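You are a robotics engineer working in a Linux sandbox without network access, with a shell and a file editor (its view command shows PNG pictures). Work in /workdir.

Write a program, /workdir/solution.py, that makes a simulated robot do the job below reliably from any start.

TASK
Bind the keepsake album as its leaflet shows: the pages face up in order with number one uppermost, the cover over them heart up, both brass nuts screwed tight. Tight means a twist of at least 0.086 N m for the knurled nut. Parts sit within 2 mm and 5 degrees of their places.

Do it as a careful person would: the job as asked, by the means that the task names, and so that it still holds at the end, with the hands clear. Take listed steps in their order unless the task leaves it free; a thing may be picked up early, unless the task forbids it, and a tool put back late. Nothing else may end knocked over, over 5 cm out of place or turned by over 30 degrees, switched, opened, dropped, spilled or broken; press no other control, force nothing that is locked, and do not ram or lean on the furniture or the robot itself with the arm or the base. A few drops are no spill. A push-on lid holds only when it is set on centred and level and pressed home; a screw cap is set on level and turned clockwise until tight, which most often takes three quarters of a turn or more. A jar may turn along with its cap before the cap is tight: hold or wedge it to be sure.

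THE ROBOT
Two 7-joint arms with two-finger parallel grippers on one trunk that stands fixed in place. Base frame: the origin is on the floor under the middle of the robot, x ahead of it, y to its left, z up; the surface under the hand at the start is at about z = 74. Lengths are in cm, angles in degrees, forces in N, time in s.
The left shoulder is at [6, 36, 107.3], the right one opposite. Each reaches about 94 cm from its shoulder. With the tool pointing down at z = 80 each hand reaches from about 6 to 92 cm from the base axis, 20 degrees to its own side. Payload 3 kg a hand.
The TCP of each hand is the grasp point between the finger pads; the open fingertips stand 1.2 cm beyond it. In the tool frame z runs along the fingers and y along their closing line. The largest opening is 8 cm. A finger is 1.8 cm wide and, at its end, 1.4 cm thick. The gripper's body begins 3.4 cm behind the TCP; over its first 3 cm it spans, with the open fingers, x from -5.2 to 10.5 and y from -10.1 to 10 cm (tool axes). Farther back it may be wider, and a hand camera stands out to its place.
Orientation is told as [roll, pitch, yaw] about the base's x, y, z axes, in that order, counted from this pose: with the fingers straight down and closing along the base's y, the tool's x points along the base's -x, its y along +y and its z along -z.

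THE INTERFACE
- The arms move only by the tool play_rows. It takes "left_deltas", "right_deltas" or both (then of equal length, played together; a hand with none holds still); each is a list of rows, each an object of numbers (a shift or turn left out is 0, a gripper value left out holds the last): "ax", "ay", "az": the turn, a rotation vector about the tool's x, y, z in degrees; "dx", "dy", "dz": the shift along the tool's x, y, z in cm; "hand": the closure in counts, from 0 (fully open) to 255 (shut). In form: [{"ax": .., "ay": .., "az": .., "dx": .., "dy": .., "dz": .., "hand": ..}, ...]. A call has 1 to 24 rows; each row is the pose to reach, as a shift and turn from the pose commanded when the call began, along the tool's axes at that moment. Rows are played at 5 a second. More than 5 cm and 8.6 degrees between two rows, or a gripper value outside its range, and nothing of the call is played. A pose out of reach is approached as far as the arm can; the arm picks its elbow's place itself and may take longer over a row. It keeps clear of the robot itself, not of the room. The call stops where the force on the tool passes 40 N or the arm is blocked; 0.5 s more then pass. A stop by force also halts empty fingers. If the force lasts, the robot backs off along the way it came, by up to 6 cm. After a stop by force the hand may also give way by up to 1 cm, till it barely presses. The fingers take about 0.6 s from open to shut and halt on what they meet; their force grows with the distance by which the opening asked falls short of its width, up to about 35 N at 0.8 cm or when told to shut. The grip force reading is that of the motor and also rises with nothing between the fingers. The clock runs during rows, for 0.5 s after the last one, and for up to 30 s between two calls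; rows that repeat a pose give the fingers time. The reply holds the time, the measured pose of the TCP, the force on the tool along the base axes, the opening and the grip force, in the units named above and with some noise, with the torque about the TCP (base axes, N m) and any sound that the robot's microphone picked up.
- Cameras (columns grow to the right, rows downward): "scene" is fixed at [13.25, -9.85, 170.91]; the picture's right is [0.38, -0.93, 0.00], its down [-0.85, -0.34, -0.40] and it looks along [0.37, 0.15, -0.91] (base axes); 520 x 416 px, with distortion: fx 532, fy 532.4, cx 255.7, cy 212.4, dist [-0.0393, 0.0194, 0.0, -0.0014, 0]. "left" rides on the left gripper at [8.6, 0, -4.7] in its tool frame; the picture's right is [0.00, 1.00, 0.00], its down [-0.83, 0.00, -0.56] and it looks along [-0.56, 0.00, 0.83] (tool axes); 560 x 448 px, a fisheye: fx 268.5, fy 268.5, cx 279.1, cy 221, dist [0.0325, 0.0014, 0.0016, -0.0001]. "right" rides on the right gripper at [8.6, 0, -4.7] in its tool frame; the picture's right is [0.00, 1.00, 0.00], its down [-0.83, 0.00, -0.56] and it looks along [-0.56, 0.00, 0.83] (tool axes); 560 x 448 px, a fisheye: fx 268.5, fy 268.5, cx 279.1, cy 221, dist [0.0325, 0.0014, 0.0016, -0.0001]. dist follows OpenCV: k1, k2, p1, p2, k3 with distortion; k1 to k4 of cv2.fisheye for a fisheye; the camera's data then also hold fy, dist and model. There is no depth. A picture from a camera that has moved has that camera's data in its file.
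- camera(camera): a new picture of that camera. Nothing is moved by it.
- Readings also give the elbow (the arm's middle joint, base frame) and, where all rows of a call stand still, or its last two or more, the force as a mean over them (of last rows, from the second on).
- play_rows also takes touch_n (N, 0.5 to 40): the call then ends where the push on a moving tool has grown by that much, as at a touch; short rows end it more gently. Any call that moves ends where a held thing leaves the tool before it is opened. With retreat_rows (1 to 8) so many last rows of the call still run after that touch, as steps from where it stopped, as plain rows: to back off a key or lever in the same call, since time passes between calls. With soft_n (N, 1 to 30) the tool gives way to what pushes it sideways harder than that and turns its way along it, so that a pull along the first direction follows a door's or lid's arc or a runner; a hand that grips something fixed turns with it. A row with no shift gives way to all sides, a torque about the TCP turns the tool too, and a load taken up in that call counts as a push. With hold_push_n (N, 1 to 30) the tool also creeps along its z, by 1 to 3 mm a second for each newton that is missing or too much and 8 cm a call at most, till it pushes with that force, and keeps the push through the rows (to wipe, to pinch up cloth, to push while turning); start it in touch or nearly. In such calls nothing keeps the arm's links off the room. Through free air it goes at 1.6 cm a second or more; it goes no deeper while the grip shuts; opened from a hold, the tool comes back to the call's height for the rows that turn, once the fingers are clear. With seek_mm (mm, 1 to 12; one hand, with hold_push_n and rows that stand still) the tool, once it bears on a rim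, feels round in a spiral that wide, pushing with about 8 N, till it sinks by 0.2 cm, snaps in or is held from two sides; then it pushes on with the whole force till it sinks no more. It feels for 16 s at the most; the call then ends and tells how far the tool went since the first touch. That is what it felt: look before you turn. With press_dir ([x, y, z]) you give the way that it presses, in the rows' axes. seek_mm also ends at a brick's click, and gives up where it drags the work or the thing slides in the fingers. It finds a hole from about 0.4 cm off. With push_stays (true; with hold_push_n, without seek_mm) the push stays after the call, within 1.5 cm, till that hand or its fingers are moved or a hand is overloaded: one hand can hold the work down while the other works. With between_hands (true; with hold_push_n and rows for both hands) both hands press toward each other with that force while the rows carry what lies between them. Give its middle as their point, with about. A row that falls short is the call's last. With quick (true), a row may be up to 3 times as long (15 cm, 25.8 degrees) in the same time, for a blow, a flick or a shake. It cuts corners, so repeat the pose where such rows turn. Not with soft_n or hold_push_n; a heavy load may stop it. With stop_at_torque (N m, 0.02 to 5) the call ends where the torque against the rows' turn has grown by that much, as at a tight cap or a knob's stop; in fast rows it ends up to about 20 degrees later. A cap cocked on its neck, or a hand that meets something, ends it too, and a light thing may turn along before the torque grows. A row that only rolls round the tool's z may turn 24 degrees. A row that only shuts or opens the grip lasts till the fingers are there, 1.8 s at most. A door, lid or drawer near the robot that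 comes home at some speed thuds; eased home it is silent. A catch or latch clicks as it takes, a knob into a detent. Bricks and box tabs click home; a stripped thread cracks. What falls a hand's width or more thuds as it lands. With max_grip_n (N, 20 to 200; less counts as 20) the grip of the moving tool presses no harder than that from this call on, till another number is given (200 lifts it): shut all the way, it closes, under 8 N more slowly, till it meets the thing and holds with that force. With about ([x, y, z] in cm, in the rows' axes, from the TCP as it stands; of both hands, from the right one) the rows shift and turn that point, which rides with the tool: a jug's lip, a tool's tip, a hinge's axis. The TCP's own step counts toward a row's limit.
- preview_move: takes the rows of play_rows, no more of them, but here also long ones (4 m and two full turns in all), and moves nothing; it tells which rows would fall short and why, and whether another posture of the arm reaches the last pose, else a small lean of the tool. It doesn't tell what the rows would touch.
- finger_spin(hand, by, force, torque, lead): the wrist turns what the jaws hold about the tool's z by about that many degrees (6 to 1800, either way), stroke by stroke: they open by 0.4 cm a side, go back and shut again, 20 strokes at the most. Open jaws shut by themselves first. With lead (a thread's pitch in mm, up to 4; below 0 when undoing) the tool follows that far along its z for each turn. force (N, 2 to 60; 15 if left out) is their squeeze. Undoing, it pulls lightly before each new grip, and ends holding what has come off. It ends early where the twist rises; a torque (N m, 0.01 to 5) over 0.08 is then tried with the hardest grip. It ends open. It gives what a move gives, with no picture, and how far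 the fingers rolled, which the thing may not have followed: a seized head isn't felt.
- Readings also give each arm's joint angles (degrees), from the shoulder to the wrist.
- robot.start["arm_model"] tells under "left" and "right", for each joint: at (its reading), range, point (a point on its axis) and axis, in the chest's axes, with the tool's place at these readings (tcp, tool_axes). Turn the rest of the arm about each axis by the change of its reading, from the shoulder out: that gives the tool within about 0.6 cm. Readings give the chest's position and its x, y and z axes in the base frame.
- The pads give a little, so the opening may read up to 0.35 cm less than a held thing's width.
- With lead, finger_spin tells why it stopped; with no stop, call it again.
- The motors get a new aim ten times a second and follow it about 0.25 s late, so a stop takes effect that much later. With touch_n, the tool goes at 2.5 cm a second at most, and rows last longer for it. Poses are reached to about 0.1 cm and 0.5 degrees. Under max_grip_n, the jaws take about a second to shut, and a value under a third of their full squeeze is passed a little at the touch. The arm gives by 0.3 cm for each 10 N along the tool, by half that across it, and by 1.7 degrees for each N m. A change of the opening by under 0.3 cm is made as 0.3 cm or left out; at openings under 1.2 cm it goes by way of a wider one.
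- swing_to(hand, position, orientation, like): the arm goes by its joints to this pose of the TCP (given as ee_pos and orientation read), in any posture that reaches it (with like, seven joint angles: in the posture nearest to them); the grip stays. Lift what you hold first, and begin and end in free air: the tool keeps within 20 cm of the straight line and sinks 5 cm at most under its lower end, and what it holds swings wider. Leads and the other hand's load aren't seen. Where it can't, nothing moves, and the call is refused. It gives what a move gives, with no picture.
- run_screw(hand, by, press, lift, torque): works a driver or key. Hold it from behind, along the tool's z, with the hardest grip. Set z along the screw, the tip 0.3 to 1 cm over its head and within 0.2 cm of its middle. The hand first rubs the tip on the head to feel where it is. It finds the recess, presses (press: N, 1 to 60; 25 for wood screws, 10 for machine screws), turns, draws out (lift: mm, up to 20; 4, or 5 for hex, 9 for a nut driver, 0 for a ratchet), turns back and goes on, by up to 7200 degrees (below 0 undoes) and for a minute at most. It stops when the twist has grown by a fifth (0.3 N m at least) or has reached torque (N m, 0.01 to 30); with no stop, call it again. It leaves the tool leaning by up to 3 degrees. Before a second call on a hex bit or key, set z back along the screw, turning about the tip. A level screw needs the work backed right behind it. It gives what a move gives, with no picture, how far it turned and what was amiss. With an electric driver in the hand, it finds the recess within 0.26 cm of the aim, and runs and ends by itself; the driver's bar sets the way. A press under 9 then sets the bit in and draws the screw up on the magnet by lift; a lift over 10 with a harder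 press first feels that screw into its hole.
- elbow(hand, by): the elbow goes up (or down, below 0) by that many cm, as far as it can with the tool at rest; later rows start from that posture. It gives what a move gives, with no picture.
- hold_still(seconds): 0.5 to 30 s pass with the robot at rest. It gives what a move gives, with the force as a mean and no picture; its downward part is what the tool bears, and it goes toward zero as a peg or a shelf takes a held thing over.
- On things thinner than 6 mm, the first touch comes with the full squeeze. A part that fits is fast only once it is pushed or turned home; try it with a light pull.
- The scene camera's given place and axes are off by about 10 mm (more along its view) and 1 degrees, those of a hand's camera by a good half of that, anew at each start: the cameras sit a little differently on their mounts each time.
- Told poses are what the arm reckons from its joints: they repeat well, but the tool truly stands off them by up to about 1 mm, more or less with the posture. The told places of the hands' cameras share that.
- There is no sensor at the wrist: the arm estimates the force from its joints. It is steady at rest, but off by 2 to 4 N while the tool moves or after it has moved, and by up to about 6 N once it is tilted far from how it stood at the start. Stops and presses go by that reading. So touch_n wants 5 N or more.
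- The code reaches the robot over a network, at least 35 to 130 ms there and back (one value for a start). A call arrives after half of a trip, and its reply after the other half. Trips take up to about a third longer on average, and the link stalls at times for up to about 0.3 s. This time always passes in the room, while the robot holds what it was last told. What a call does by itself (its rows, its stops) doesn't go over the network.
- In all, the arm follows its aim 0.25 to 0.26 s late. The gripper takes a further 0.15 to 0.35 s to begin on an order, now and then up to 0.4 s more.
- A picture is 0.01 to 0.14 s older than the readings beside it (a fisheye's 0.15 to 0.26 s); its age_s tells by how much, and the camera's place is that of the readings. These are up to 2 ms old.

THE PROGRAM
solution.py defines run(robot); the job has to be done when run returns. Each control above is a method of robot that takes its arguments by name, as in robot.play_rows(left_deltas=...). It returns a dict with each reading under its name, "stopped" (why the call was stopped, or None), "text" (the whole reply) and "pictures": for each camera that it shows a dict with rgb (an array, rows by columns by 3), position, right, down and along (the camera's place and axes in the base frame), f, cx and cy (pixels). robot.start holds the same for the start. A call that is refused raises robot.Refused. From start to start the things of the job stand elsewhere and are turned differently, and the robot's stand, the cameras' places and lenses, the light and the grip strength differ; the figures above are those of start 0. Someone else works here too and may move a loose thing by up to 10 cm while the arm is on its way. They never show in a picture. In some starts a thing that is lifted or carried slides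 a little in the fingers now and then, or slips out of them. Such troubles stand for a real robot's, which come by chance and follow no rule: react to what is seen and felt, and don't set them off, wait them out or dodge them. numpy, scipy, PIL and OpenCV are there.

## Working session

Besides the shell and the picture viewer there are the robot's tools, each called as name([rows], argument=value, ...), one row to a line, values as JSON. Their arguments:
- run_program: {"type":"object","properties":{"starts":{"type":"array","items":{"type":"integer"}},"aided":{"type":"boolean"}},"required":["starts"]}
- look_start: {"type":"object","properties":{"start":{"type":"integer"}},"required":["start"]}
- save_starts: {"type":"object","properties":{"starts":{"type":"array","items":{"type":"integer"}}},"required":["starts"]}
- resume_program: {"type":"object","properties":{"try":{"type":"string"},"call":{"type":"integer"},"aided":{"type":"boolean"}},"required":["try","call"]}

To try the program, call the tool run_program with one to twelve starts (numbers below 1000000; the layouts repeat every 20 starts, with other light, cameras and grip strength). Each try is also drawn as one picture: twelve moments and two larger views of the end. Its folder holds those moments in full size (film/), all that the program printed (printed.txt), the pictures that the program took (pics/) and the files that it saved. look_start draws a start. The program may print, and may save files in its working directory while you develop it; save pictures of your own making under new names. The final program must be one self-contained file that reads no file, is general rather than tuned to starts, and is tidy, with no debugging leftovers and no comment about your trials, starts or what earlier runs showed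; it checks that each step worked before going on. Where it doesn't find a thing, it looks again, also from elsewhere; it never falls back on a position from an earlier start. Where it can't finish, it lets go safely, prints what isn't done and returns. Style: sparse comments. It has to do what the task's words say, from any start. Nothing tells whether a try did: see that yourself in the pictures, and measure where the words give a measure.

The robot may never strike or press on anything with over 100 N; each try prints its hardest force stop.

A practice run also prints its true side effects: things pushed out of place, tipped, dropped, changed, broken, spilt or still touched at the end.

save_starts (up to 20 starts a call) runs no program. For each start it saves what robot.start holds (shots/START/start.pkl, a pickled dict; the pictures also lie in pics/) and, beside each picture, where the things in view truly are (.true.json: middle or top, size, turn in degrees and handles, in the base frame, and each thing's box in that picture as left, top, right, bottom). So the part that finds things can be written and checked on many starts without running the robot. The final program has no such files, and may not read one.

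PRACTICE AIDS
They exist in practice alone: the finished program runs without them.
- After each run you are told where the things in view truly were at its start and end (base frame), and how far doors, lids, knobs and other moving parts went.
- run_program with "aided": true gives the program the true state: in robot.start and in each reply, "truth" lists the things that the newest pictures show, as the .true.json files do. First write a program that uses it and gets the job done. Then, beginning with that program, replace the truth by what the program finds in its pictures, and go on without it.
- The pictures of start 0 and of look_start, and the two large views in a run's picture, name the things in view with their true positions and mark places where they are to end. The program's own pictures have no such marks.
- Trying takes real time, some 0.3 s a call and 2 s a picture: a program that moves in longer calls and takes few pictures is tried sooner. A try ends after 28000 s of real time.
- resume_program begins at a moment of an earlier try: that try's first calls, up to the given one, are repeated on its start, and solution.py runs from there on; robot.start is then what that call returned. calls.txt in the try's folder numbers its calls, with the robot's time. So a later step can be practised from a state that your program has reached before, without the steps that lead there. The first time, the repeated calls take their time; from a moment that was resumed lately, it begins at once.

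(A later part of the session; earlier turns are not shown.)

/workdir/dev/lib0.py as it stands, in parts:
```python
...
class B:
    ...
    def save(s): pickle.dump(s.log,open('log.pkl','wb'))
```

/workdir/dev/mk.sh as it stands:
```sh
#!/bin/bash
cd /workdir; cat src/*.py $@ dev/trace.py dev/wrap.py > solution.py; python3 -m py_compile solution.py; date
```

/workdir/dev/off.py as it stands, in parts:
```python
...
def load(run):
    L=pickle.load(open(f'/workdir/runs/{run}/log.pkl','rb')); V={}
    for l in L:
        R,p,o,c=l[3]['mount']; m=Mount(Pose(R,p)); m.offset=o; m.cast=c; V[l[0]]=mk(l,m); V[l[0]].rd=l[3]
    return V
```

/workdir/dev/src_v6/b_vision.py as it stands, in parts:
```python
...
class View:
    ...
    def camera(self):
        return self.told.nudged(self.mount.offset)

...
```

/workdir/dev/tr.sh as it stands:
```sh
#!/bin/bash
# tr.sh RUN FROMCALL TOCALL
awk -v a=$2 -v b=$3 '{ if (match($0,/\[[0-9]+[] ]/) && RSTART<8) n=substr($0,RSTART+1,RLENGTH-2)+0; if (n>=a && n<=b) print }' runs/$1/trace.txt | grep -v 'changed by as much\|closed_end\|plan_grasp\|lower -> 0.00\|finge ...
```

View /workdir/dev/ends027.png

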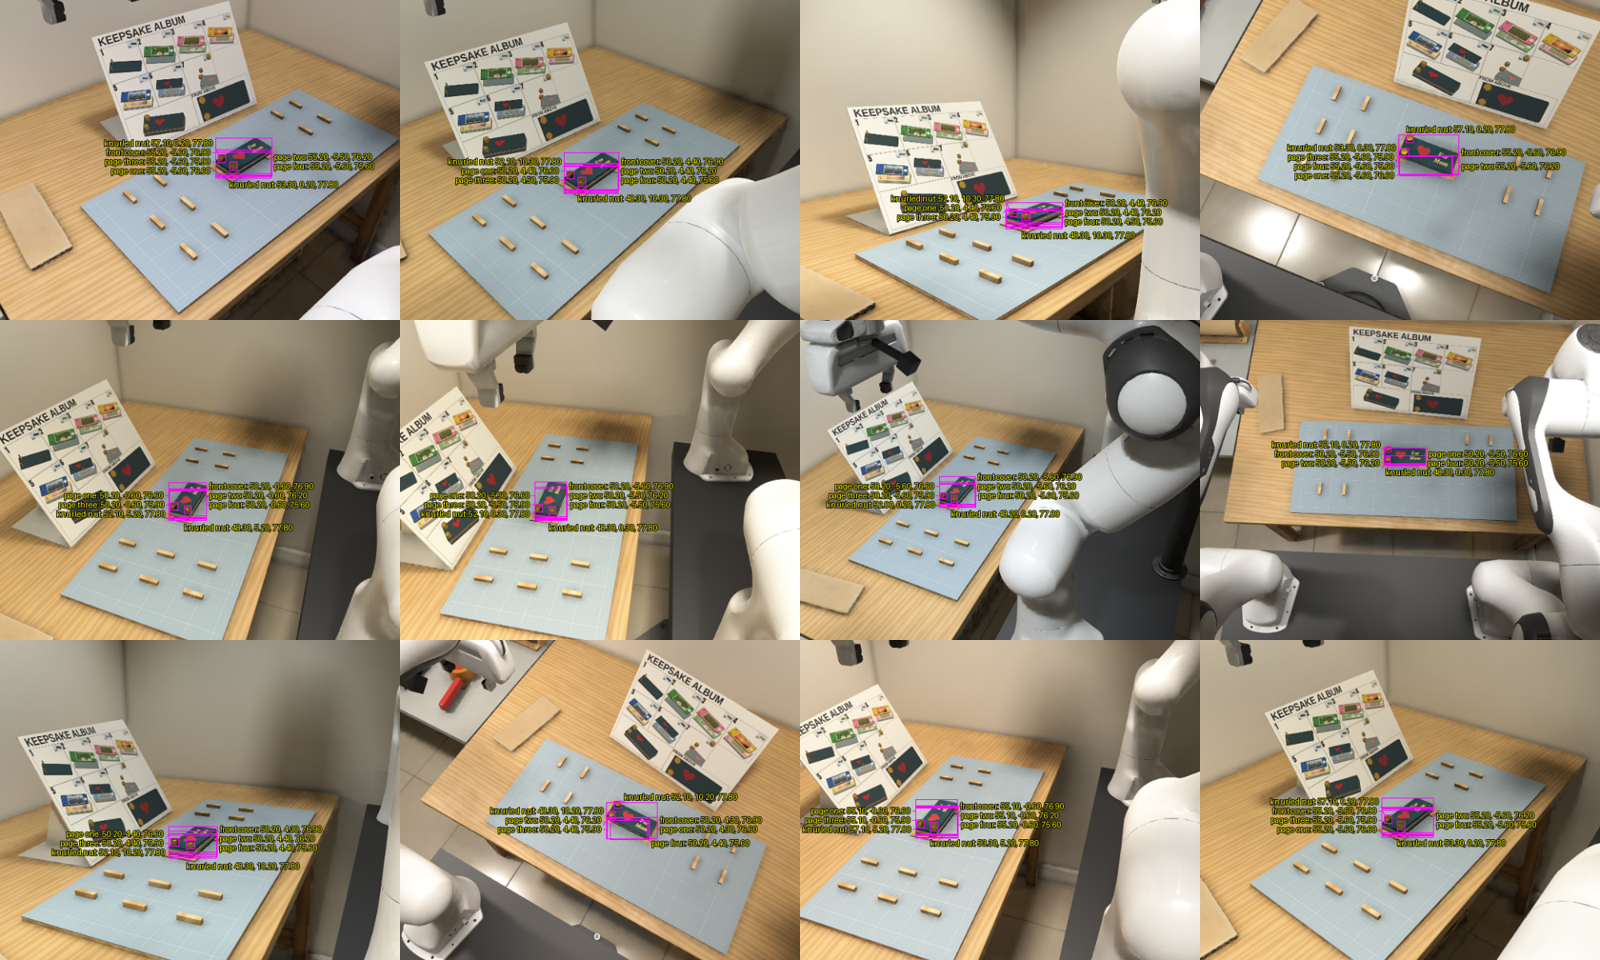

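run_program(starts=[312,313,314,315,316,317,318,319,1320,2321,3322,4323])

```text
start 312: the program ran to its end; ended at 647 s after 319 calls; force stops 0; side effects: none; picture: runs/028_start312/film.png
truly, at the start (base frame, cm): page four middle [57.7, -25.6, 76.1], turned -90.0 degrees; page three middle [47.7, 24.4, 76.1], turned -90.0 degrees; page two middle [57.7, 24.4, 76.1], turned -90.0 degrees; page one middle [47.7, -25.6, 76.1], turned -90.0 degrees; front cover middle [37.7, 24.4, 76.1], turned -90.0 degrees; knurled nut middle [41.1, -1.6, 75.5], turned 141.0 degrees; knurled nut middle [64.4, -26.4, 74.6], turned -88.0 degrees; back cover with posts middle [50.2, -0.6, 76.3], turned -90.0 degrees; keepsake album project board middle [46.2, -0.6, 74.9], turned -90.0 degrees; keepsake album leaflet middle [77.6, -3.3, 87.3], turned -92.0 degrees; cardboard base middle [71.7, 48.9, 74.5], turned 70.0 degrees
truly, at the end (base frame, cm): page four middle [50.1, -0.5, 75.6], turned -90.0 degrees; page three middle [50.1, -0.5, 75.9], turned -90.0 degrees; page two middle [50.1, -0.5, 76.2], turned -90.0 degrees; page one middle [50.1, -0.6, 76.6], turned -90.0 degrees; front cover middle [50.1, -0.6, 76.9], turned -90.0 degrees; knurled nut middle [52.1, 5.3, 77.8], turned -123.0 degrees; knurled nut middle [48.3, 5.3, 77.8], turned 14.0 degrees
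The album is bound.

start 313: the program ran to its end; ended at 693 s after 323 calls; force stops 0; side effects: none; picture: runs/028_start313/film.png
truly, at the start (base frame, cm): page four middle [57.7, -25.6, 76.1], turned -90.0 degrees; page three middle [47.7, 24.4, 76.1], turned -90.0 degrees; page two middle [57.7, 24.4, 76.1], turned -90.0 degrees; page one middle [47.7, -25.6, 76.1], turned -90.0 degrees; front cover middle [37.7, 24.4, 76.1], turned -90.0 degrees; knurled nut middle [41.1, -17.5, 75.5], turned 84.0 degrees; knurled nut middle [61.7, -10.6, 75.5], turned 18.0 degrees; keepsake album leaflet middle [77.8, -5.1, 87.3], turned -90.0 degrees; back cover with posts middle [50.2, -0.6, 76.3], turned -90.0 degrees; keepsake album project board middle [46.2, -0.6, 74.9], turned -90.0 degrees; cardboard base middle [74.1, 47.3, 74.5], turned 74.0 degrees
truly, at the end (base frame, cm): page four middle [50.2, -0.6, 75.6], turned -90.0 degrees; page three middle [50.2, -0.6, 75.9], turned -90.0 degrees; page two middle [50.2, -0.6, 76.2], turned -90.0 degrees; page one middle [50.2, -0.6, 76.6], turned -90.0 degrees; front cover middle [50.2, -0.6, 76.9], turned -90.0 degrees; knurled nut middle [52.1, 5.3, 77.8], turned 180.0 degrees; knurled nut middle [48.3, 5.2, 77.8], turned 115.0 degrees
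The fingers have lost page four; looking for it.
The fingers have lost page two; looking for it.
The album is bound.

start 314: the program ran to its end; ended at 622 s after 290 calls; force stops 0; side effects: none; picture: runs/028_start314/film.png
truly, at the start (base frame, cm): page four middle [57.7, -35.6, 76.1], turned -90.0 degrees; page three middle [47.7, 14.4, 76.1], turned -90.0 degrees; page two middle [57.7, 14.4, 76.1], turned -90.0 degrees; page one middle [47.7, -35.6, 76.1], turned -90.0 degrees; front cover middle [37.7, 14.4, 76.1], turned -90.0 degrees; knurled nut middle [37.4, -16.9, 75.5], turned 130.0 degrees; knurled nut middle [48.1, -25.8, 75.5], turned 137.0 degrees; back cover with posts middle [50.2, -10.6, 76.3], turned -90.0 degrees; keepsake album project board middle [46.2, -10.6, 74.9], turned -90.0 degrees; keepsake album leaflet middle [75.8, -10.3, 87.3], turned -92.0 degrees; cardboard base middle [56.5, 37.7, 74.5], turned 78.0 degrees
truly, at the end (base frame, cm): page four middle [50.2, -10.6, 75.6], turned -90.0 degrees; page three middle [50.2, -10.6, 75.9], turned -90.0 degrees; page two middle [50.2, -10.6, 76.2], turned -90.0 degrees; page one middle [50.2, -10.6, 76.6], turned -90.0 degrees; front cover middle [50.2, -10.6, 76.9], turned -90.0 degrees; knurled nut middle [52.1, -4.8, 77.8], turned -139.0 degrees; knurled nut middle [48.3, -4.8, 77.8], turned -126.0 degrees
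The album is bound.

start 315: the program ran to its end; ended at 646 s after 290 calls; force stops 0; side effects: none; picture: runs/028_start315/film.png
truly, at the start (base frame, cm): page four middle [57.7, -20.6, 76.1], turned -90.0 degrees; page three middle [47.7, 29.4, 76.1], turned -90.0 degrees; page two middle [57.7, 29.4, 76.1], turned -90.0 degrees; page one middle [47.7, -20.6, 76.1], turned -90.0 degrees; front cover middle [37.7, 29.4, 76.1], turned -90.0 degrees; knurled nut middle [56.5, -5.0, 75.5], turned 73.0 degrees; knurled nut middle [33.5, 2.8, 75.5], turned -105.0 degrees; keepsake album leaflet middle [77.0, -1.2, 87.3], turned -91.0 degrees; back cover with posts middle [50.2, 4.4, 76.3], turned -90.0 degrees; keepsake album project board middle [46.2, 4.4, 74.9], turned -90.0 degrees; cardboard base middle [55.7, 53.6, 74.5], turned 82.0 degrees
truly, at the end (base frame, cm): page four middle [50.3, 4.4, 75.6], turned -90.0 degrees; page three middle [50.2, 4.4, 75.9], turned -90.0 degrees; page two middle [50.2, 4.4, 76.2], turned -90.0 degrees; page one middle [50.3, 4.4, 76.6], turned -90.0 degrees; front cover middle [50.2, 4.4, 76.9], turned -90.0 degrees; knurled nut middle [48.3, 10.2, 77.8], turned 166.0 degrees; knurled nut middle [52.1, 10.2, 77.8], turned -21.0 degrees
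The album is bound.

start 316: the program ran to its end; ended at 633 s after 298 calls; force stops 0; side effects: none; picture: runs/028_start316/film.png
truly, at the start (base frame, cm): page four middle [57.7, -20.6, 76.1], turned -90.0 degrees; page three middle [47.7, 29.4, 76.1], turned -90.0 degrees; page two middle [57.7, 29.4, 76.1], turned -90.0 degrees; page one middle [47.7, -20.6, 76.1], turned -90.0 degrees; front cover middle [37.7, 29.4, 76.1], turned -90.0 degrees; knurled nut middle [47.6, -30.7, 75.5], turned -1.0 degrees; knurled nut middle [35.6, -4.1, 75.5], turned 103.0 degrees; keepsake album leaflet middle [77.3, -3.7, 87.3], turned -94.0 degrees; cardboard base middle [71.1, 52.8, 74.5], turned 82.0 degrees; back cover with posts middle [50.2, 4.4, 76.3], turned -90.0 degrees; keepsake album project board middle [46.2, 4.4, 74.9], turned -90.0 degrees
truly, at the end (base frame, cm): page four middle [50.2, 4.4, 75.6], turned -90.0 degrees; page three middle [50.2, 4.4, 75.9], turned -90.0 degrees; page two middle [50.2, 4.4, 76.2], turned -90.0 degrees; page one middle [50.2, 4.5, 76.6], turned -90.0 degrees; front cover middle [50.2, 4.4, 76.9], turned -90.0 degrees; knurled nut middle [48.3, 10.3, 77.8], turned 94.0 degrees; knurled nut middle [52.1, 10.2, 77.8], turned -163.0 degrees
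The album is bound.

start 317: the program ran to its end; ended at 721 s after 341 calls; force stops 0; side effects: none; picture: runs/028_start317/film.png
truly, at the start (base frame, cm): page four middle [57.7, -20.6, 76.1], turned -90.0 degrees; page three middle [47.7, 29.4, 76.1], turned -90.0 degrees; page two middle [57.7, 29.4, 76.1], turned -90.0 degrees; page one middle [47.7, -20.6, 76.1], turned -90.0 degrees; front cover middle [37.7, 29.4, 76.1], turned -90.0 degrees; knurled nut middle [28.3, -23.9, 74.9], turned 93.0 degrees; knurled nut middle [28.3, -13.7, 74.6], turned 105.0 degrees; keepsake album leaflet middle [76.8, -3.3, 87.3], turned -96.0 degrees; back cover with posts middle [50.2, 4.4, 76.3], turned -90.0 degrees; keepsake album project board middle [46.2, 4.4, 74.9], turned -90.0 degrees; cardboard base middle [54.2, 54.3, 74.5], turned 101.0 degrees
truly, at the end (base frame, cm): page four middle [50.2, 4.4, 75.6], turned -90.0 degrees; page three middle [50.2, 4.3, 75.9], turned -90.0 degrees; page two middle [50.2, 4.3, 76.2], turned -90.0 degrees; page one middle [50.2, 4.3, 76.6], turned -91.0 degrees; front cover middle [50.2, 4.4, 76.9], turned -91.0 degrees; knurled nut middle [48.3, 10.2, 77.8], turned 67.0 degrees; knurled nut middle [52.1, 10.1, 77.8], turned -157.0 degrees
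The album is bound.

start 318: the program ran to its end; ended at 644 s after 290 calls; force stops 0; side effects: none; picture: runs/028_start318/film.png
truly, at the start (base frame, cm): page four middle [67.7, -20.6, 76.1], turned -90.0 degrees; page three middle [57.7, 29.4, 76.1], turned -90.0 degrees; page two middle [67.7, 29.4, 76.1], turned -90.0 degrees; page one middle [57.7, -20.6, 76.1], turned -90.0 degrees; front cover middle [47.7, 29.4, 76.1], turned -90.0 degrees; knurled nut middle [50.0, 11.5, 75.5], turned -93.0 degrees; knurled nut middle [53.4, -2.6, 75.5], turned -18.0 degrees; back cover with posts middle [60.2, 4.4, 76.3], turned -90.0 degrees; keepsake album project board middle [56.2, 4.4, 74.9], turned -90.0 degrees; keepsake album leaflet middle [88.9, 9.3, 87.3], turned -91.0 degrees; cardboard base middle [71.7, 54.9, 74.5], turned 81.0 degrees
truly, at the end (base frame, cm): page four middle [60.1, 4.4, 75.6], turned -90.0 degrees; page three middle [60.2, 4.4, 75.9], turned -90.0 degrees; page two middle [60.2, 4.4, 76.2], turned -90.0 degrees; page one middle [60.1, 4.4, 76.6], turned -90.0 degrees; front cover middle [60.1, 4.3, 76.9], turned -90.0 degrees; knurled nut middle [62.1, 10.2, 77.8], turned -2.0 degrees; knurled nut middle [58.3, 10.2, 77.8], turned 79.0 degrees
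The album is bound.

start 319: the program ran to its end; ended at 647 s after 313 calls; force stops 0; side effects: none; picture: runs/028_start319/film.png
truly, at the start (base frame, cm): page four middle [57.7, -20.6, 76.1], turned -90.0 degrees; page three middle [47.7, 29.4, 76.1], turned -90.0 degrees; page two middle [57.7, 29.4, 76.1], turned -90.0 degrees; page one middle [47.7, -20.6, 76.1], turned -90.0 degrees; front cover middle [37.7, 29.4, 76.1], turned -90.0 degrees; knurled nut middle [33.6, -22.5, 75.5], turned -170.0 degrees; knurled nut middle [48.8, -6.4, 75.5], turned 174.0 degrees; keepsake album leaflet middle [78.2, 2.3, 87.3], turned -92.0 degrees; back cover with posts middle [50.2, 4.4, 76.3], turned -90.0 degrees; cardboard base middle [70.5, 53.7, 74.5], turned 96.0 degrees; keepsake album project board middle [46.2, 4.4, 74.9], turned -90.0 degrees
truly, at the end (base frame, cm): page four middle [50.2, 4.4, 75.6], turned -90.0 degrees; page three middle [50.2, 4.5, 75.9], turned -89.0 degrees; page two middle [50.2, 4.5, 76.2], turned -89.0 degrees; page one middle [50.2, 4.5, 76.6], turned -89.0 degrees; front cover middle [50.2, 4.5, 76.9], turned -90.0 degrees; knurled nut middle [52.1, 10.2, 77.8], turned -67.0 degrees; knurled nut middle [48.3, 10.2, 77.8], turned -26.0 degrees
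The fingers have lost the cover; looking for it.
The album is bound.

start 1320: the program ran to its end; ended at 670 s after 319 calls; force stops 0; side effects: none; picture: runs/028_start1320/film.png
truly, at the start (base frame, cm): page four middle [62.7, -30.6, 76.1], turned -90.0 degrees; page three middle [52.7, 19.4, 76.1], turned -90.0 degrees; page two middle [62.7, 19.4, 76.1], turned -90.0 degrees; page one middle [52.7, -30.6, 76.1], turned -90.0 degrees; front cover middle [42.7, 19.4, 76.1], turned -90.0 degrees; knurled nut middle [35.0, -0.5, 75.5], turned -69.0 degrees; knurled nut middle [44.8, -3.4, 75.5], turned -28.0 degrees; cardboard base middle [71.0, 42.4, 74.5], turned 90.0 degrees; back cover with posts middle [55.2, -5.6, 76.3], turned -90.0 degrees; keepsake album leaflet middle [82.7, -8.1, 87.3], turned -94.0 degrees; keepsake album project board middle [51.2, -5.6, 74.9], turned -90.0 degrees
truly, at the end (base frame, cm): page four middle [55.2, -5.6, 75.6], turned -90.0 degrees; page three middle [55.2, -5.7, 75.9], turned -90.0 degrees; page two middle [55.1, -5.6, 76.2], turned -90.0 degrees; page one middle [55.2, -5.6, 76.6], turned -90.0 degrees; front cover middle [55.2, -5.6, 76.9], turned -90.0 degrees; knurled nut middle [53.3, 0.2, 77.8], turned 29.0 degrees; knurled nut middle [57.1, 0.2, 77.8], turned 65.0 degrees
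The fingers have lost a nut; looking for it.
The album is bound.

start 2321: the program ran to its end; ended at 946 s after 570 calls; force stops 0; side effects: none; picture: runs/028_start2321/film.png
truly, at the start (base frame, cm): page four middle [57.7, -20.6, 76.1], turned -90.0 degrees; page three middle [47.7, 29.4, 76.1], turned -90.0 degrees; page two middle [57.7, 29.4, 76.1], turned -90.0 degrees; page one middle [47.7, -20.6, 76.1], turned -90.0 degrees; front cover middle [37.7, 29.4, 76.1], turned -90.0 degrees; knurled nut middle [52.3, -8.5, 75.5], turned -155.0 degrees; knurled nut middle [29.8, -11.3, 75.5], turned 12.0 degrees; keepsake album leaflet middle [78.4, 3.1, 87.3], turned -97.0 degrees; back cover with posts middle [50.2, 4.4, 76.3], turned -90.0 degrees; keepsake album project board middle [46.2, 4.4, 74.9], turned -90.0 degrees; cardboard base middle [72.7, 50.7, 74.5], turned 84.0 degrees
truly, at the end (base frame, cm): page four middle [50.2, 4.0, 75.6], turned -90.0 degrees; page three middle [50.1, 4.1, 75.9], turned -90.0 degrees; page two middle [50.2, 4.1, 76.2], turned -90.0 degrees; page one middle [50.2, 4.0, 76.6], turned -90.0 degrees; front cover middle [50.1, 4.1, 76.9], turned -90.0 degrees; knurled nut middle [48.3, 9.9, 77.8], turned -61.0 degrees; knurled nut middle [52.1, 9.9, 77.8], turned 108.0 degrees
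Stopped: a nut could not be screwed on. Not done: 1 of the nuts not tight.

start 3322: the program ran to its end; ended at 671 s after 306 calls; force stops 0; side effects: none; picture: runs/028_start3322/film.png
truly, at the start (base frame, cm): page four middle [57.7, -20.6, 76.1], turned -90.0 degrees; page three middle [47.7, 29.4, 76.1], turned -90.0 degrees; page two middle [57.7, 29.4, 76.1], turned -90.0 degrees; page one middle [47.7, -20.6, 76.1], turned -90.0 degrees; front cover middle [37.7, 29.4, 76.1], turned -90.0 degrees; knurled nut middle [60.3, 4.6, 75.5], turned -167.0 degrees; knurled nut middle [44.0, 9.4, 75.5], turned 101.0 degrees; back cover with posts middle [50.2, 4.4, 76.3], turned -90.0 degrees; keepsake album project board middle [46.2, 4.4, 74.9], turned -90.0 degrees; keepsake album leaflet middle [77.3, 10.7, 87.3], turned -91.0 degrees; cardboard base middle [55.9, 54.9, 74.5], turned 102.0 degrees
truly, at the end (base frame, cm): page four middle [50.2, 4.4, 75.6], turned -89.0 degrees; page three middle [50.2, 4.3, 75.9], turned -89.0 degrees; page two middle [50.2, 4.3, 76.2], turned -89.0 degrees; page one middle [50.2, 4.4, 76.6], turned -89.0 degrees; front cover middle [50.2, 4.3, 76.9], turned -90.0 degrees; knurled nut middle [48.3, 10.2, 77.8], turned -68.0 degrees; knurled nut middle [52.1, 10.2, 77.8], turned -163.0 degrees
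The fingers have lost page three; looking for it.
The album is bound.

start 4323: the program ran to its end; ended at 634 s after 297 calls; force stops 0; side effects: none; picture: runs/028_start4323/film.png
truly, at the start (base frame, cm): page four middle [62.7, -30.6, 76.1], turned -90.0 degrees; page three middle [52.7, 19.4, 76.1], turned -90.0 degrees; page two middle [62.7, 19.4, 76.1], turned -90.0 degrees; page one middle [52.7, -30.6, 76.1], turned -90.0 degrees; front cover middle [42.7, 19.4, 76.1], turned -90.0 degrees; knurled nut middle [41.3, -7.2, 75.5], turned -17.0 degrees; knurled nut middle [36.1, -36.0, 75.5], turned 135.0 degrees; keepsake album leaflet middle [82.2, -10.3, 87.3], turned -87.0 degrees; back cover with posts middle [55.2, -5.6, 76.3], turned -90.0 degrees; keepsake album project board middle [51.2, -5.6, 74.9], turned -90.0 degrees
truly, at the end (base frame, cm): page four middle [55.1, -5.6, 75.6], turned -90.0 degrees; page three middle [55.1, -5.6, 75.9], turned -90.0 degrees; page two middle [55.1, -5.6, 76.2], turned -90.0 degrees; page one middle [55.2, -5.6, 76.6], turned -90.0 degrees; front cover middle [55.2, -5.6, 76.9], turned -90.0 degrees; knurled nut middle [53.3, 0.2, 77.8], turned 80.0 degrees; knurled nut middle [57.1, 0.2, 77.8], turned -130.0 degrees
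The album is bound.
```

View /workdir/runs/028_start2321/film.png

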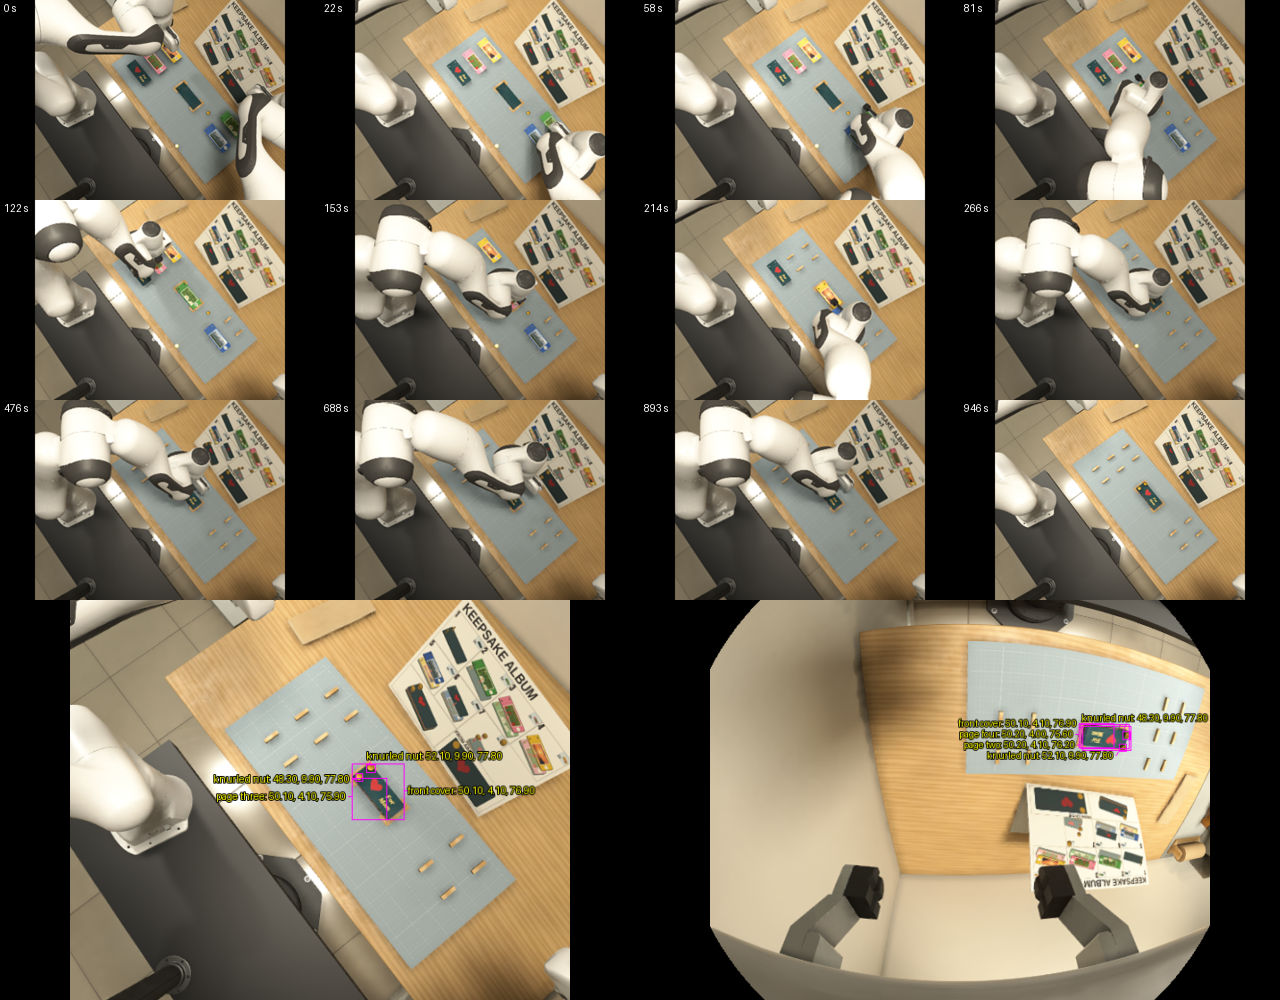

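```bash
cd /workdir; grep -n finger_spin runs/028_start2321/calls.txt; dev/mk.sh
```

```text
232:232 371.9 s finger_spin
233:233 426.8 s finger_spin
234:234 434.2 s finger_spin
271:271 546.0 s finger_spin
272:272 619.5 s finger_spin
273:273 626.9 s finger_spin
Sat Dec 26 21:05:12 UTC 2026
```

run_program(starts=[2321], aided=true)

```text
start 2321: the program ran to its end; ended at 653 s after 295 calls; force stops 0; side effects: none; picture: runs/029_start2321/film.png
truly, at the start (base frame, cm): page four middle [57.7, -20.6, 76.1], turned -90.0 degrees; page three middle [47.7, 29.4, 76.1], turned -90.0 degrees; page two middle [57.7, 29.4, 76.1], turned -90.0 degrees; page one middle [47.7, -20.6, 76.1], turned -90.0 degrees; front cover middle [37.7, 29.4, 76.1], turned -90.0 degrees; knurled nut middle [52.3, -8.5, 75.5], turned -155.0 degrees; knurled nut middle [29.8, -11.3, 75.5], turned 12.0 degrees; keepsake album leaflet middle [78.4, 3.1, 87.3], turned -97.0 degrees; back cover with posts middle [50.2, 4.4, 76.3], turned -90.0 degrees; keepsake album project board middle [46.2, 4.4, 74.9], turned -90.0 degrees; cardboard base middle [72.7, 50.7, 74.5], turned 84.0 degrees
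truly, at the end (base frame, cm): page four middle [50.2, 4.4, 75.6], turned -90.0 degrees; page three middle [50.2, 4.4, 75.9], turned -90.0 degrees; page two middle [50.2, 4.4, 76.2], turned -90.0 degrees; page one middle [50.2, 4.4, 76.6], turned -90.0 degrees; front cover middle [50.2, 4.4, 76.9], turned -89.0 degrees; knurled nut middle [48.3, 10.2, 77.8], turned -56.0 degrees; knurled nut middle [52.1, 10.2, 77.8], turned 110.0 degrees
```

```bash
cd /workdir; sed -n 250,300p runs/028_start2321/calls.txt | tr '\n' ';'; echo; ls runs/028_start2321/pics | tr '\n' ' '; echo; cat dev/resume_head.py; dev/tr.sh 029_start2321 215 300 190
```

```text
250 454.3 s camera;251 455.8 s play_rows;252 456.9 s hold_still;253 457.0 s camera;254 458.4 s play_rows;255 459.6 s hold_still;256 459.7 s camera;257 461.0 s play_rows;258 462.2 s play_rows;259 464.7 s play_rows;260 466.5 s play_rows;261 468.0 s play_rows;262 471.8 s play_rows;263 472.9 s hold_still;264 473.1 s camera;265 474.5 s play_rows;266 475.6 s hold_still;267 475.8 s camera;268 477.6 s play_rows;269 479.6 s play_rows;270 481.1 s play_rows;271 546.0 s finger_spin;272 619.5 s finger_spin;273 626.9 s finger_spin;274 628.1 s play_rows;275 629.3 s play_rows;276 630.6 s play_rows;277 634.4 s swing_to;278 635.4 s play_rows;279 636.6 s hold_still;280 636.7 s camera;281 638.0 s play_rows;282 639.1 s hold_still;283 639.2 s camera;284 640.9 s play_rows;285 642.4 s play_rows;286 643.5 s hold_still;287 643.6 s camera;288 646.1 s play_rows;289 647.5 s play_rows;290 648.9 s play_rows;291 650.1 s hold_still;292 650.2 s camera;293 651.5 s play_rows;294 652.6 s hold_still;295 652.8 s camera;296 654.0 s play_rows;297 655.4 s play_rows;298 656.5 s hold_still;299 656.7 s camera;300 658.3 s play_rows;
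000_left.json 000_left.png 000_right.json 000_right.png 000_scene.json 000_scene.png 005_left.json 005_left.png 010_right.json 010_right.png 015_right.json 015_right.png 019_right.json 019_right.png 022_right.json 022_right.png 026_right.json 026_right.png 029_right.json 029_right.png 033_right.json 033_right.png 036_right.json 036_right.png 043_right.json 043_right.png 046_right.json 046_right.png 052_right.json 052_right.png 056_right.json 056_right.png 069_right.json 069_right.png 074_right.json 074_right.png 080_right.json 080_right.png 087_left.json 087_left.png 091_left.json 091_left.png 094_left.json 094_left.png 098_left.json 098_left.png 101_left.json 101_left.png 105_left.json 105_left.png 108_left.json 108_left.png 113_left.json 113_left.png 116_left.json 116_left.png 129_left.json 129_left.png 134_left.json 134_left.png 140_left.json 140_left.png 145_left.json 145_left.png 149_left.json 149_left.png 161_left.json 161_left.png 166_left.json 166_left.png 171_left.json 171_left.png 178_right.json 178_right.png 182_right.json 182_right.png 194_right.json 194_right.png 198_right.json 198_right.png 204_right.json 204_right.png 211_left.json 211_left.png 214_left.json 214_left.png 226_left.json 226_left.png 231_left.json 231_left.png 236_left.json 236_left.png 241_left.json 241_left.png 247_left.json 247_left.png 250_left.json 250_left.png 253_left.json 253_left.png 262_left.json 262_left.png 265_left.json 265_left.png 279_left.json 279_left.png 282_left.json 282_left.png 289_left.json 289_left.png 292_left.json 292_left.png 295_left.json 295_left.png 303_left.json 303_left.png 307_left.json 307_left.png 322_left.json 322_left.png 325_left.json 325_left.png 329_left.json 329_left.png 334_left.json 334_left.png 338_left.json 338_left.png 342_left.json 342_left.png 345_left.json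 345_left.png 349_left.json 349_left.png 354_left.json 354_left.png 357_left.json 357_left.png 361_left.json 361_left.png 364_left.json 364_left.png 368_left.json 368_left.png 374_left.json 374_left.png 377_left.json 377_left.png 381_left.json 381_left.png 384_left.json 384_left.png 388_left.json 388_left.png 393_left.json 393_left.png 396_left.json 396_left.png 400_left.json 400_left.png 403_left.json 403_left.png 407_left.json 407_left.png 413_left.json 413_left.png 416_left.json 416_left.png 420_left.json 420_left.png 423_left.json 423_left.png 427_left.json 427_left.png 432_left.json 432_left.png 435_left.json 435_left.png 439_left.json 439_left.png 442_left.json 442_left.png 446_left.json 446_left.png 452_left.json 452_left.png 455_left.json 455_left.png 459_left.json 459_left.png 462_left.json 462_left.png 466_left.json 466_left.png 471_left.json 471_left.png 474_left.json 474_left.png 478_left.json 478_left.png 481_left.json 481_left.png 486_left.json 486_left.png 491_left.json 491_left.png 494_left.json 494_left.png 498_left.json 498_left.png 501_left.json 501_left.png 505_left.json 505_left.png 510_left.json 510_left.png 513_left.json 513_left.png 517_left.json 517_left.png 520_left.json 520_left.png 524_left.json 524_left.png 530_left.json 530_left.png 533_left.json 533_left.png 537_left.json 537_left.png 540_left.json 540_left.png 544_left.json 544_left.png 549_left.json 549_left.png 552_left.json 552_left.png 556_left.json 556_left.png 559_left.json 559_left.png 563_left.json 563_left.png 569_left.json 569_left.png 572_left.json 572_left.png 576_left.json 576_left.png 579_left.json 579_left.png 583_left.json 583_left.png 588_left.json 588_left.png 591_left.json 591_left.png 595_left.json 595_left.png 598_left.json 598_left.png 602_left.json 602_left.png 607_left.json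 607_left.png 610_left.json 610_left.png 614_left.json 614_left.png 618_left.json 618_left.png 
import pickle,sys
n=int(sys.argv[1])
s=pickle.load(open(f'/workdir/shots/{n}/start.pkl','rb'))
import numpy as np
def lit(x):
    if isinstance(x,dict): return {k:lit(v) for k,v in x.items()}
    if isinstance(x,np.ndarray): return x.tolist()
    return x
pics={k:{a:lit(b) for a,b in v.items() if a in('position','right','down','along')} for k,v in s['pictures'].items()}
rd={k:lit(v) for k,v in s.items() if k not in('pictures','text','truth')}
print('START0 =',repr({**rd,'pictures':pics}))
 [215] measure_nut -> <[52.24 -8.5 75.47] r[ 0. 0. -0.]> 
 [218] aim off <[ 0.05 -0.07 0. ] r[-0.4 0.1 -0. ]>
 [218] measure_nut -> <[52.25 -8.49 75.45] r[ 0. -0. -0.]> 
 [222] pick_nut -> <[0.04 0. 0.8 ] rf[ 0. -0. -180.]> N[52.3, -8.5, 75.6] y-155.0 t0 N[29.8, -11.3, 75.5] y12.0 t0
 [222 t298] > start_nut [left <[0.04 0. 0.8 ] rf[ 0. -0. -180.]> 1]
 [229] aim off <[0.02 0.04 0.01] r[-0.4 0.1 -0. ]>
 fit measure_posts Fit(<[50.08 4.4 75.46] r[-0. 0. 90.]> 0.85)
 [229] measure_posts -> True 
 fit start_nut Fit(<[50.87 10.21 79.15] r[ 0.4 0.5 -0. ]> 1.00)
 [231] start_nut -> True N[48.3, 10.1, 78.2] y-155.0 t0 N[29.8, -11.3, 75.5] y12.0 t0
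 [231 t309] > screw [left 1]
 [231 t309] > spin [left 1080 0.12]
 [232] spin -> False N[48.3, 10.2, 78.0] y-154.0 t0 N[29.8, -11.3, 75.5] y12.0 t0
 [232 t372] > spin [left 1080 0.12]
 [233] STOP finger_spin the twist at the wrist rose to the torque asked for
 [233] spin -> True N[48.3, 10.2, 77.8] y-54.0 t0 N[29.8, -11.3, 75.5] y12.0 t0
 [233 t434] > spin [left 40 0.16]
 [234] spin -> False N[48.3, 10.2, 77.8] y-56.0 t0 N[29.8, -11.3, 75.5] y12.0 t0
 fit nut_gap Fit(<[48.23 10.24 77.77] r[-0.2 0.5 -0. ]> 0.94)
 fit nut_gap Fit(<[48.23 10.24 77.77] r[-0.3 0.5 -0. ]> 0.95)
 [244] nut_gap -> 0.03 N[48.3, 10.2, 77.8] y-56.0 t0 N[29.8, -11.3, 75.5] y12.0 t0
 [244] screw -> True N[48.3, 10.2, 77.8] y-56.0 t0 N[29.8, -11.3, 75.5] y12.0 t0
[244] fasten -> None N[48.3, 10.2, 77.8] y-56.0 t0 N[29.8, -11.3, 75.5] y12.0 t0
[244 t453] > fasten []
 [244] next_spot -> [ 29.63 -11.34 75.61] 
 [244 t453] > pick_nut [left [ 29.63 -11.34 75.61]]
 [253] measure_nut -> <[ 29.74 -11.25 75.44] r[ 0. -0. -0.]> 
 [256] measure_nut -> <[ 29.74 -11.26 75.5 ] r[-0. -0. -0.]> 
 [260] pick_nut -> <[0.01 0. 0.78] rf[ 0. -0. -180.]> N[48.3, 10.2, 77.8] y-56.0 t0 N[29.8, -11.3, 75.6] y12.0 t0
 [260 t472] > start_nut [left <[0.01 0. 0.78] rf[ 0. -0. -180.]> -1]
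 [264] aim off <[0.04 0.08 0.01] r[ 0.1 -0. -0.3]>
 fit measure_posts Fit(<[50.08 4.4 75.45] r[-0. 0. 90.]> 0.71)
 [267] measure_posts -> True 
 fit start_nut Fit(<[54.79 10.24 79.21] r[-0. 0.4 -0.1]> 0.97)
 [269] start_nut -> True N[48.3, 10.2, 77.8] y-56.0 t0 N[52.1, 10.2, 78.2] y12.0 t0
 [269 t485] > screw [left -1]
 [269 t485] > spin [left 1080 0.12]
 [270] spin -> False N[48.3, 10.1, 77.8] y-56.0 t0 N[52.1, 10.1, 77.9] y13.0 t0
 [270 t547] > spin [left 1080 0.12]
 [271] STOP finger_spin the twist at the wrist rose to the torque asked for
 [271] spin -> True N[48.2, 10.2, 77.8] y-55.0 t0 N[52.0, 10.2, 77.8] y111.0 t0
 [271 t610] > spin [left 40 0.16]
 [272] spin -> False N[48.3, 10.2, 77.8] y-56.0 t0 N[52.1, 10.2, 77.8] y110.0 t0
 fit nut_gap Fit(<[52.01 10.2 77.75] r[ 0.5 -0.1 0. ]> 0.76)
 fit nut_gap Fit(<[52.01 10.2 77.75] r[ 0.5 0.1 -0. ]> 0.78)
 [282] nut_gap -> 0.01 N[48.3, 10.2, 77.8] y-56.0 t0 N[52.1, 10.2, 77.8] y110.0 t0
 [282] screw -> True N[48.3, 10.2, 77.8] y-56.0 t0 N[52.1, 10.2, 77.8] y110.0 t0
[282] fasten -> None N[48.3, 10.2, 77.8] y-56.0 t0 N[52.1, 10.2, 77.8] y110.0 t0
BEFORE four[50.1, 4.4, 75.6] y-90.0 t0 three[50.1, 4.4, 75.9] y-90.0 t0 e two[50.1, 4.4, 76.2] y-90.0 t0 e one[50.1, 4.3, 76.6] y-90.0 t0 cover[50.1, 4.4, 76.9] y-90.0 t0 N[48.3, 10.2, 77.8]
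[282 t630] > square [left]
 [282 t630] > clasp [left]
 [289] clasp -> True N[48.3, 10.2, 77.8] y-56.0 t0 N[52.1, 10.2, 77.8] y110.0 t0
[290] square -> None N[48.3, 10.2, 77.8] y-56.0 t0 N[52.1, 10.2, 77.8] y110.0 t0
AFTER four[50.2, 4.4, 75.6] y-90.0 t0 three[50.2, 4.4, 75.9] y-90.0 t0 e two[50.2, 4.4, 76.2] y-90.0 t0 e one[50.2, 4.4, 76.6] y-90.0 t0 cover[50.2, 4.4, 76.9] y-89.0 t0 N[48.3, 10.2, 77.8] 
The album is bound.
[294] put_back -> None 
[295] put_back -> None 
```

```bash
cd /workdir; python3 - <<'E'
from PIL import Image
import json
M=Image.new('RGB',(1680,896))
for i,n in enumerate((292,295,303,307,322,325)):
    M.paste(Image.open(f'runs/028_start2321/pics/{n}_left.png'),(i%3*560,i//3*448))
    j=json.load(open(f'runs/028_start2321/pics/{n}_left.json')); print(n,j['position'],j['along'])
M.save('dev/m.png')
E
cat > solution.py <<'E'
def show(tag, r):
    print(tag, round(r['t'],1), r['left_ee_pos'], r['left_orientation'], r['left_ft_force'], r['left_width'], r['stopped'] if 'stopped' in r else '')
    print('   ', [(t['name'][-5:], t['centre'], t['yaw'], t['tilt']) for t in r.get('truth', []) if any(k in t['name'] for k in ('nut','back','front','board'))])
def run(robot):
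    show('start', robot.start)
    show('cam', robot.camera(camera='left'))
    for by, tq in ((1080,.12),(1080,.12),(40,.16)):
        r = robot.finger_spin(hand='left', by=by, lead=1.0, torque=tq, force=15)
        show('spin', r); print([l for l in r['text'].split('\n') if 'roll' in l or 'stroke' in l])
        show('cam', robot.camera(camera='left'))
E
```

```text
292 [21.97, -15.28, 84.85] [0.5629, -0.0008, -0.8265]
295 [21.13, -11.21, 84.31] [0.5625, -0.0008, -0.8268]
303 [49.92, 10.32, 85.55] [0.5599, -0.0034, -0.8285]
307 [46.29, 10.19, 84.75] [0.5649, 0.0024, -0.8251]
322 [49.39, 10.24, 86.9] [0.5613, -0.0017, -0.8276]
325 [43.47, 10.24, 85.84] [0.563, 0.0023, -0.8265]
```

View /workdir/dev/m.png

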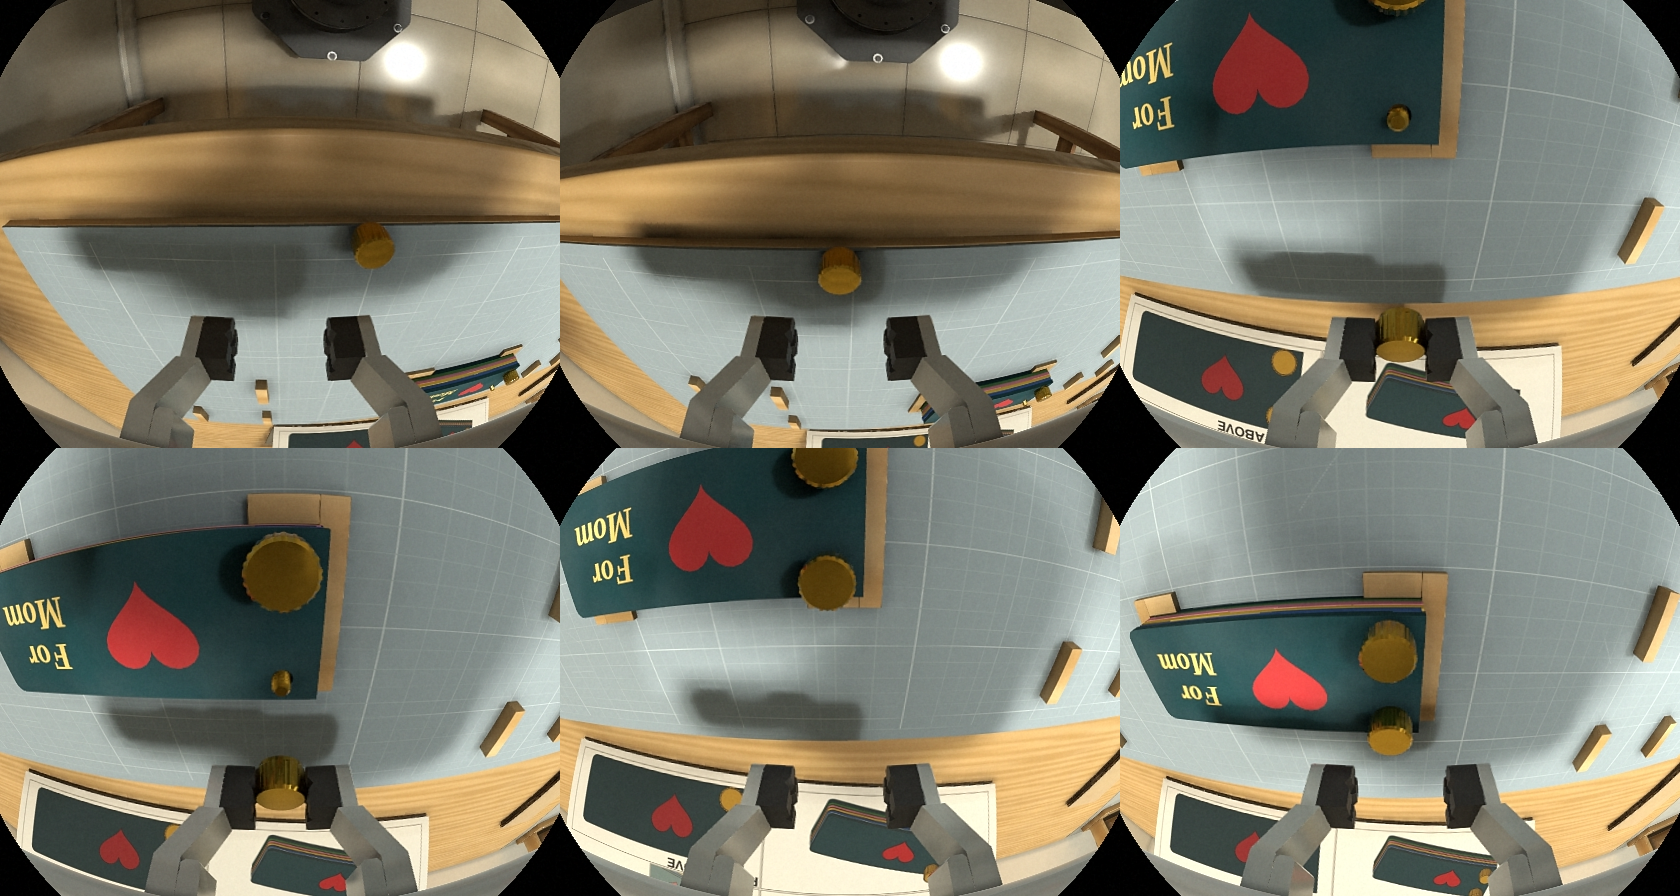

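resume_program(try="028_start2321", call=270, aided=true)

```text
start 2321: the program crashed; ended at 481 s after 1 calls; force stops 0; side effects: album nut1 is still touched; picture: runs/030_start2321/film.png
truly, at the start (base frame, cm): page four middle [57.7, -20.6, 76.1], turned -90.0 degrees; page three middle [47.7, 29.4, 76.1], turned -90.0 degrees; page two middle [57.7, 29.4, 76.1], turned -90.0 degrees; page one middle [47.7, -20.6, 76.1], turned -90.0 degrees; front cover middle [37.7, 29.4, 76.1], turned -90.0 degrees; knurled nut middle [52.3, -8.5, 75.5], turned -155.0 degrees; knurled nut middle [29.8, -11.3, 75.5], turned 12.0 degrees; keepsake album leaflet middle [78.4, 3.1, 87.3], turned -97.0 degrees; back cover with posts middle [50.2, 4.4, 76.3], turned -90.0 degrees; keepsake album project board middle [46.2, 4.4, 74.9], turned -90.0 degrees; cardboard base middle [72.7, 50.7, 74.5], turned 84.0 degrees
truly, at the end (base frame, cm): page four middle [50.1, 4.4, 75.6], turned -90.0 degrees; page three middle [50.1, 4.4, 75.9], turned -90.0 degrees; page two middle [50.1, 4.4, 76.2], turned -90.0 degrees; page one middle [50.1, 4.4, 76.6], turned -90.0 degrees; front cover middle [50.1, 4.5, 76.9], turned -90.0 degrees; knurled nut middle [48.2, 10.2, 77.8], turned -61.0 degrees; knurled nut middle [52.0, 10.2, 78.2], turned 12.0 degrees; back cover with posts middle [50.1, 4.4, 76.3], turned -90.0 degrees; keepsake album project board middle [46.2, 4.4, 74.9], turned -90.0 degrees; keepsake album leaflet middle [78.4, 3.1, 87.3], turned -97.0 degrees
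start 481.1 [51.94, 10.19, 79.05] [0.0, -0.2, -0.3] [-3.9, 0.7, 4.7] 1.71 None
    [('cover', [50.1, 4.5, 76.9], -90.0, 0), ('d nut', [48.2, 10.2, 77.8], -61.0, 0), ('d nut', [52.0, 10.2, 78.2], 12.0, 0), ('posts', [50.1, 4.4, 76.3], -90.0, 0), ('board', [46.2, 4.4, 74.9], -90.0, 0)]
Traceback (most recent call last):
  File "solution.py", line 6, in run
    show('cam', robot.camera(camera='left'))
    ~~~~^^^^^^^^^^^^^^^^^^^^^^^^^^^^^^^^^^^^
  File "solution.py", line 2, in show
    print(tag, round(r['t'],1), r['left_ee_pos'], r['left_orientation'], r['left_ft_force'], r['left_width'], r['stopped'] if 'stopped' in r else '')
                     ~^^^^^
KeyError: 't'
```

```bash
cd /workdir; cat > solution.py <<'E'
def show(tag, r):
    if 't' in r: print(tag, round(r['t'],1), r['left_ee_pos'], r['left_orientation'], r['left_ft_force'], r['left_width'], r.get('stopped'))
    if tag != 'spin': print('   ', [(t['name'][-5:], t['centre'], t['yaw'], t['tilt']) for t in r.get('truth', []) if any(k in t['name'] for k in ('nut','back','front','board'))])
def run(robot):
    show('start', robot.start)
    for by, tq in ((1080,.12),(1080,.12),(40,.16)):
        r = robot.finger_spin(hand='left', by=by, lead=1.0, torque=tq, force=15)
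        show('spin', r); print([l for l in r['text'].split('\n') if 'roll' in l or 'stroke' in l])
        show('cam', robot.camera(camera='left'))
E
```

```text
(no output)
```

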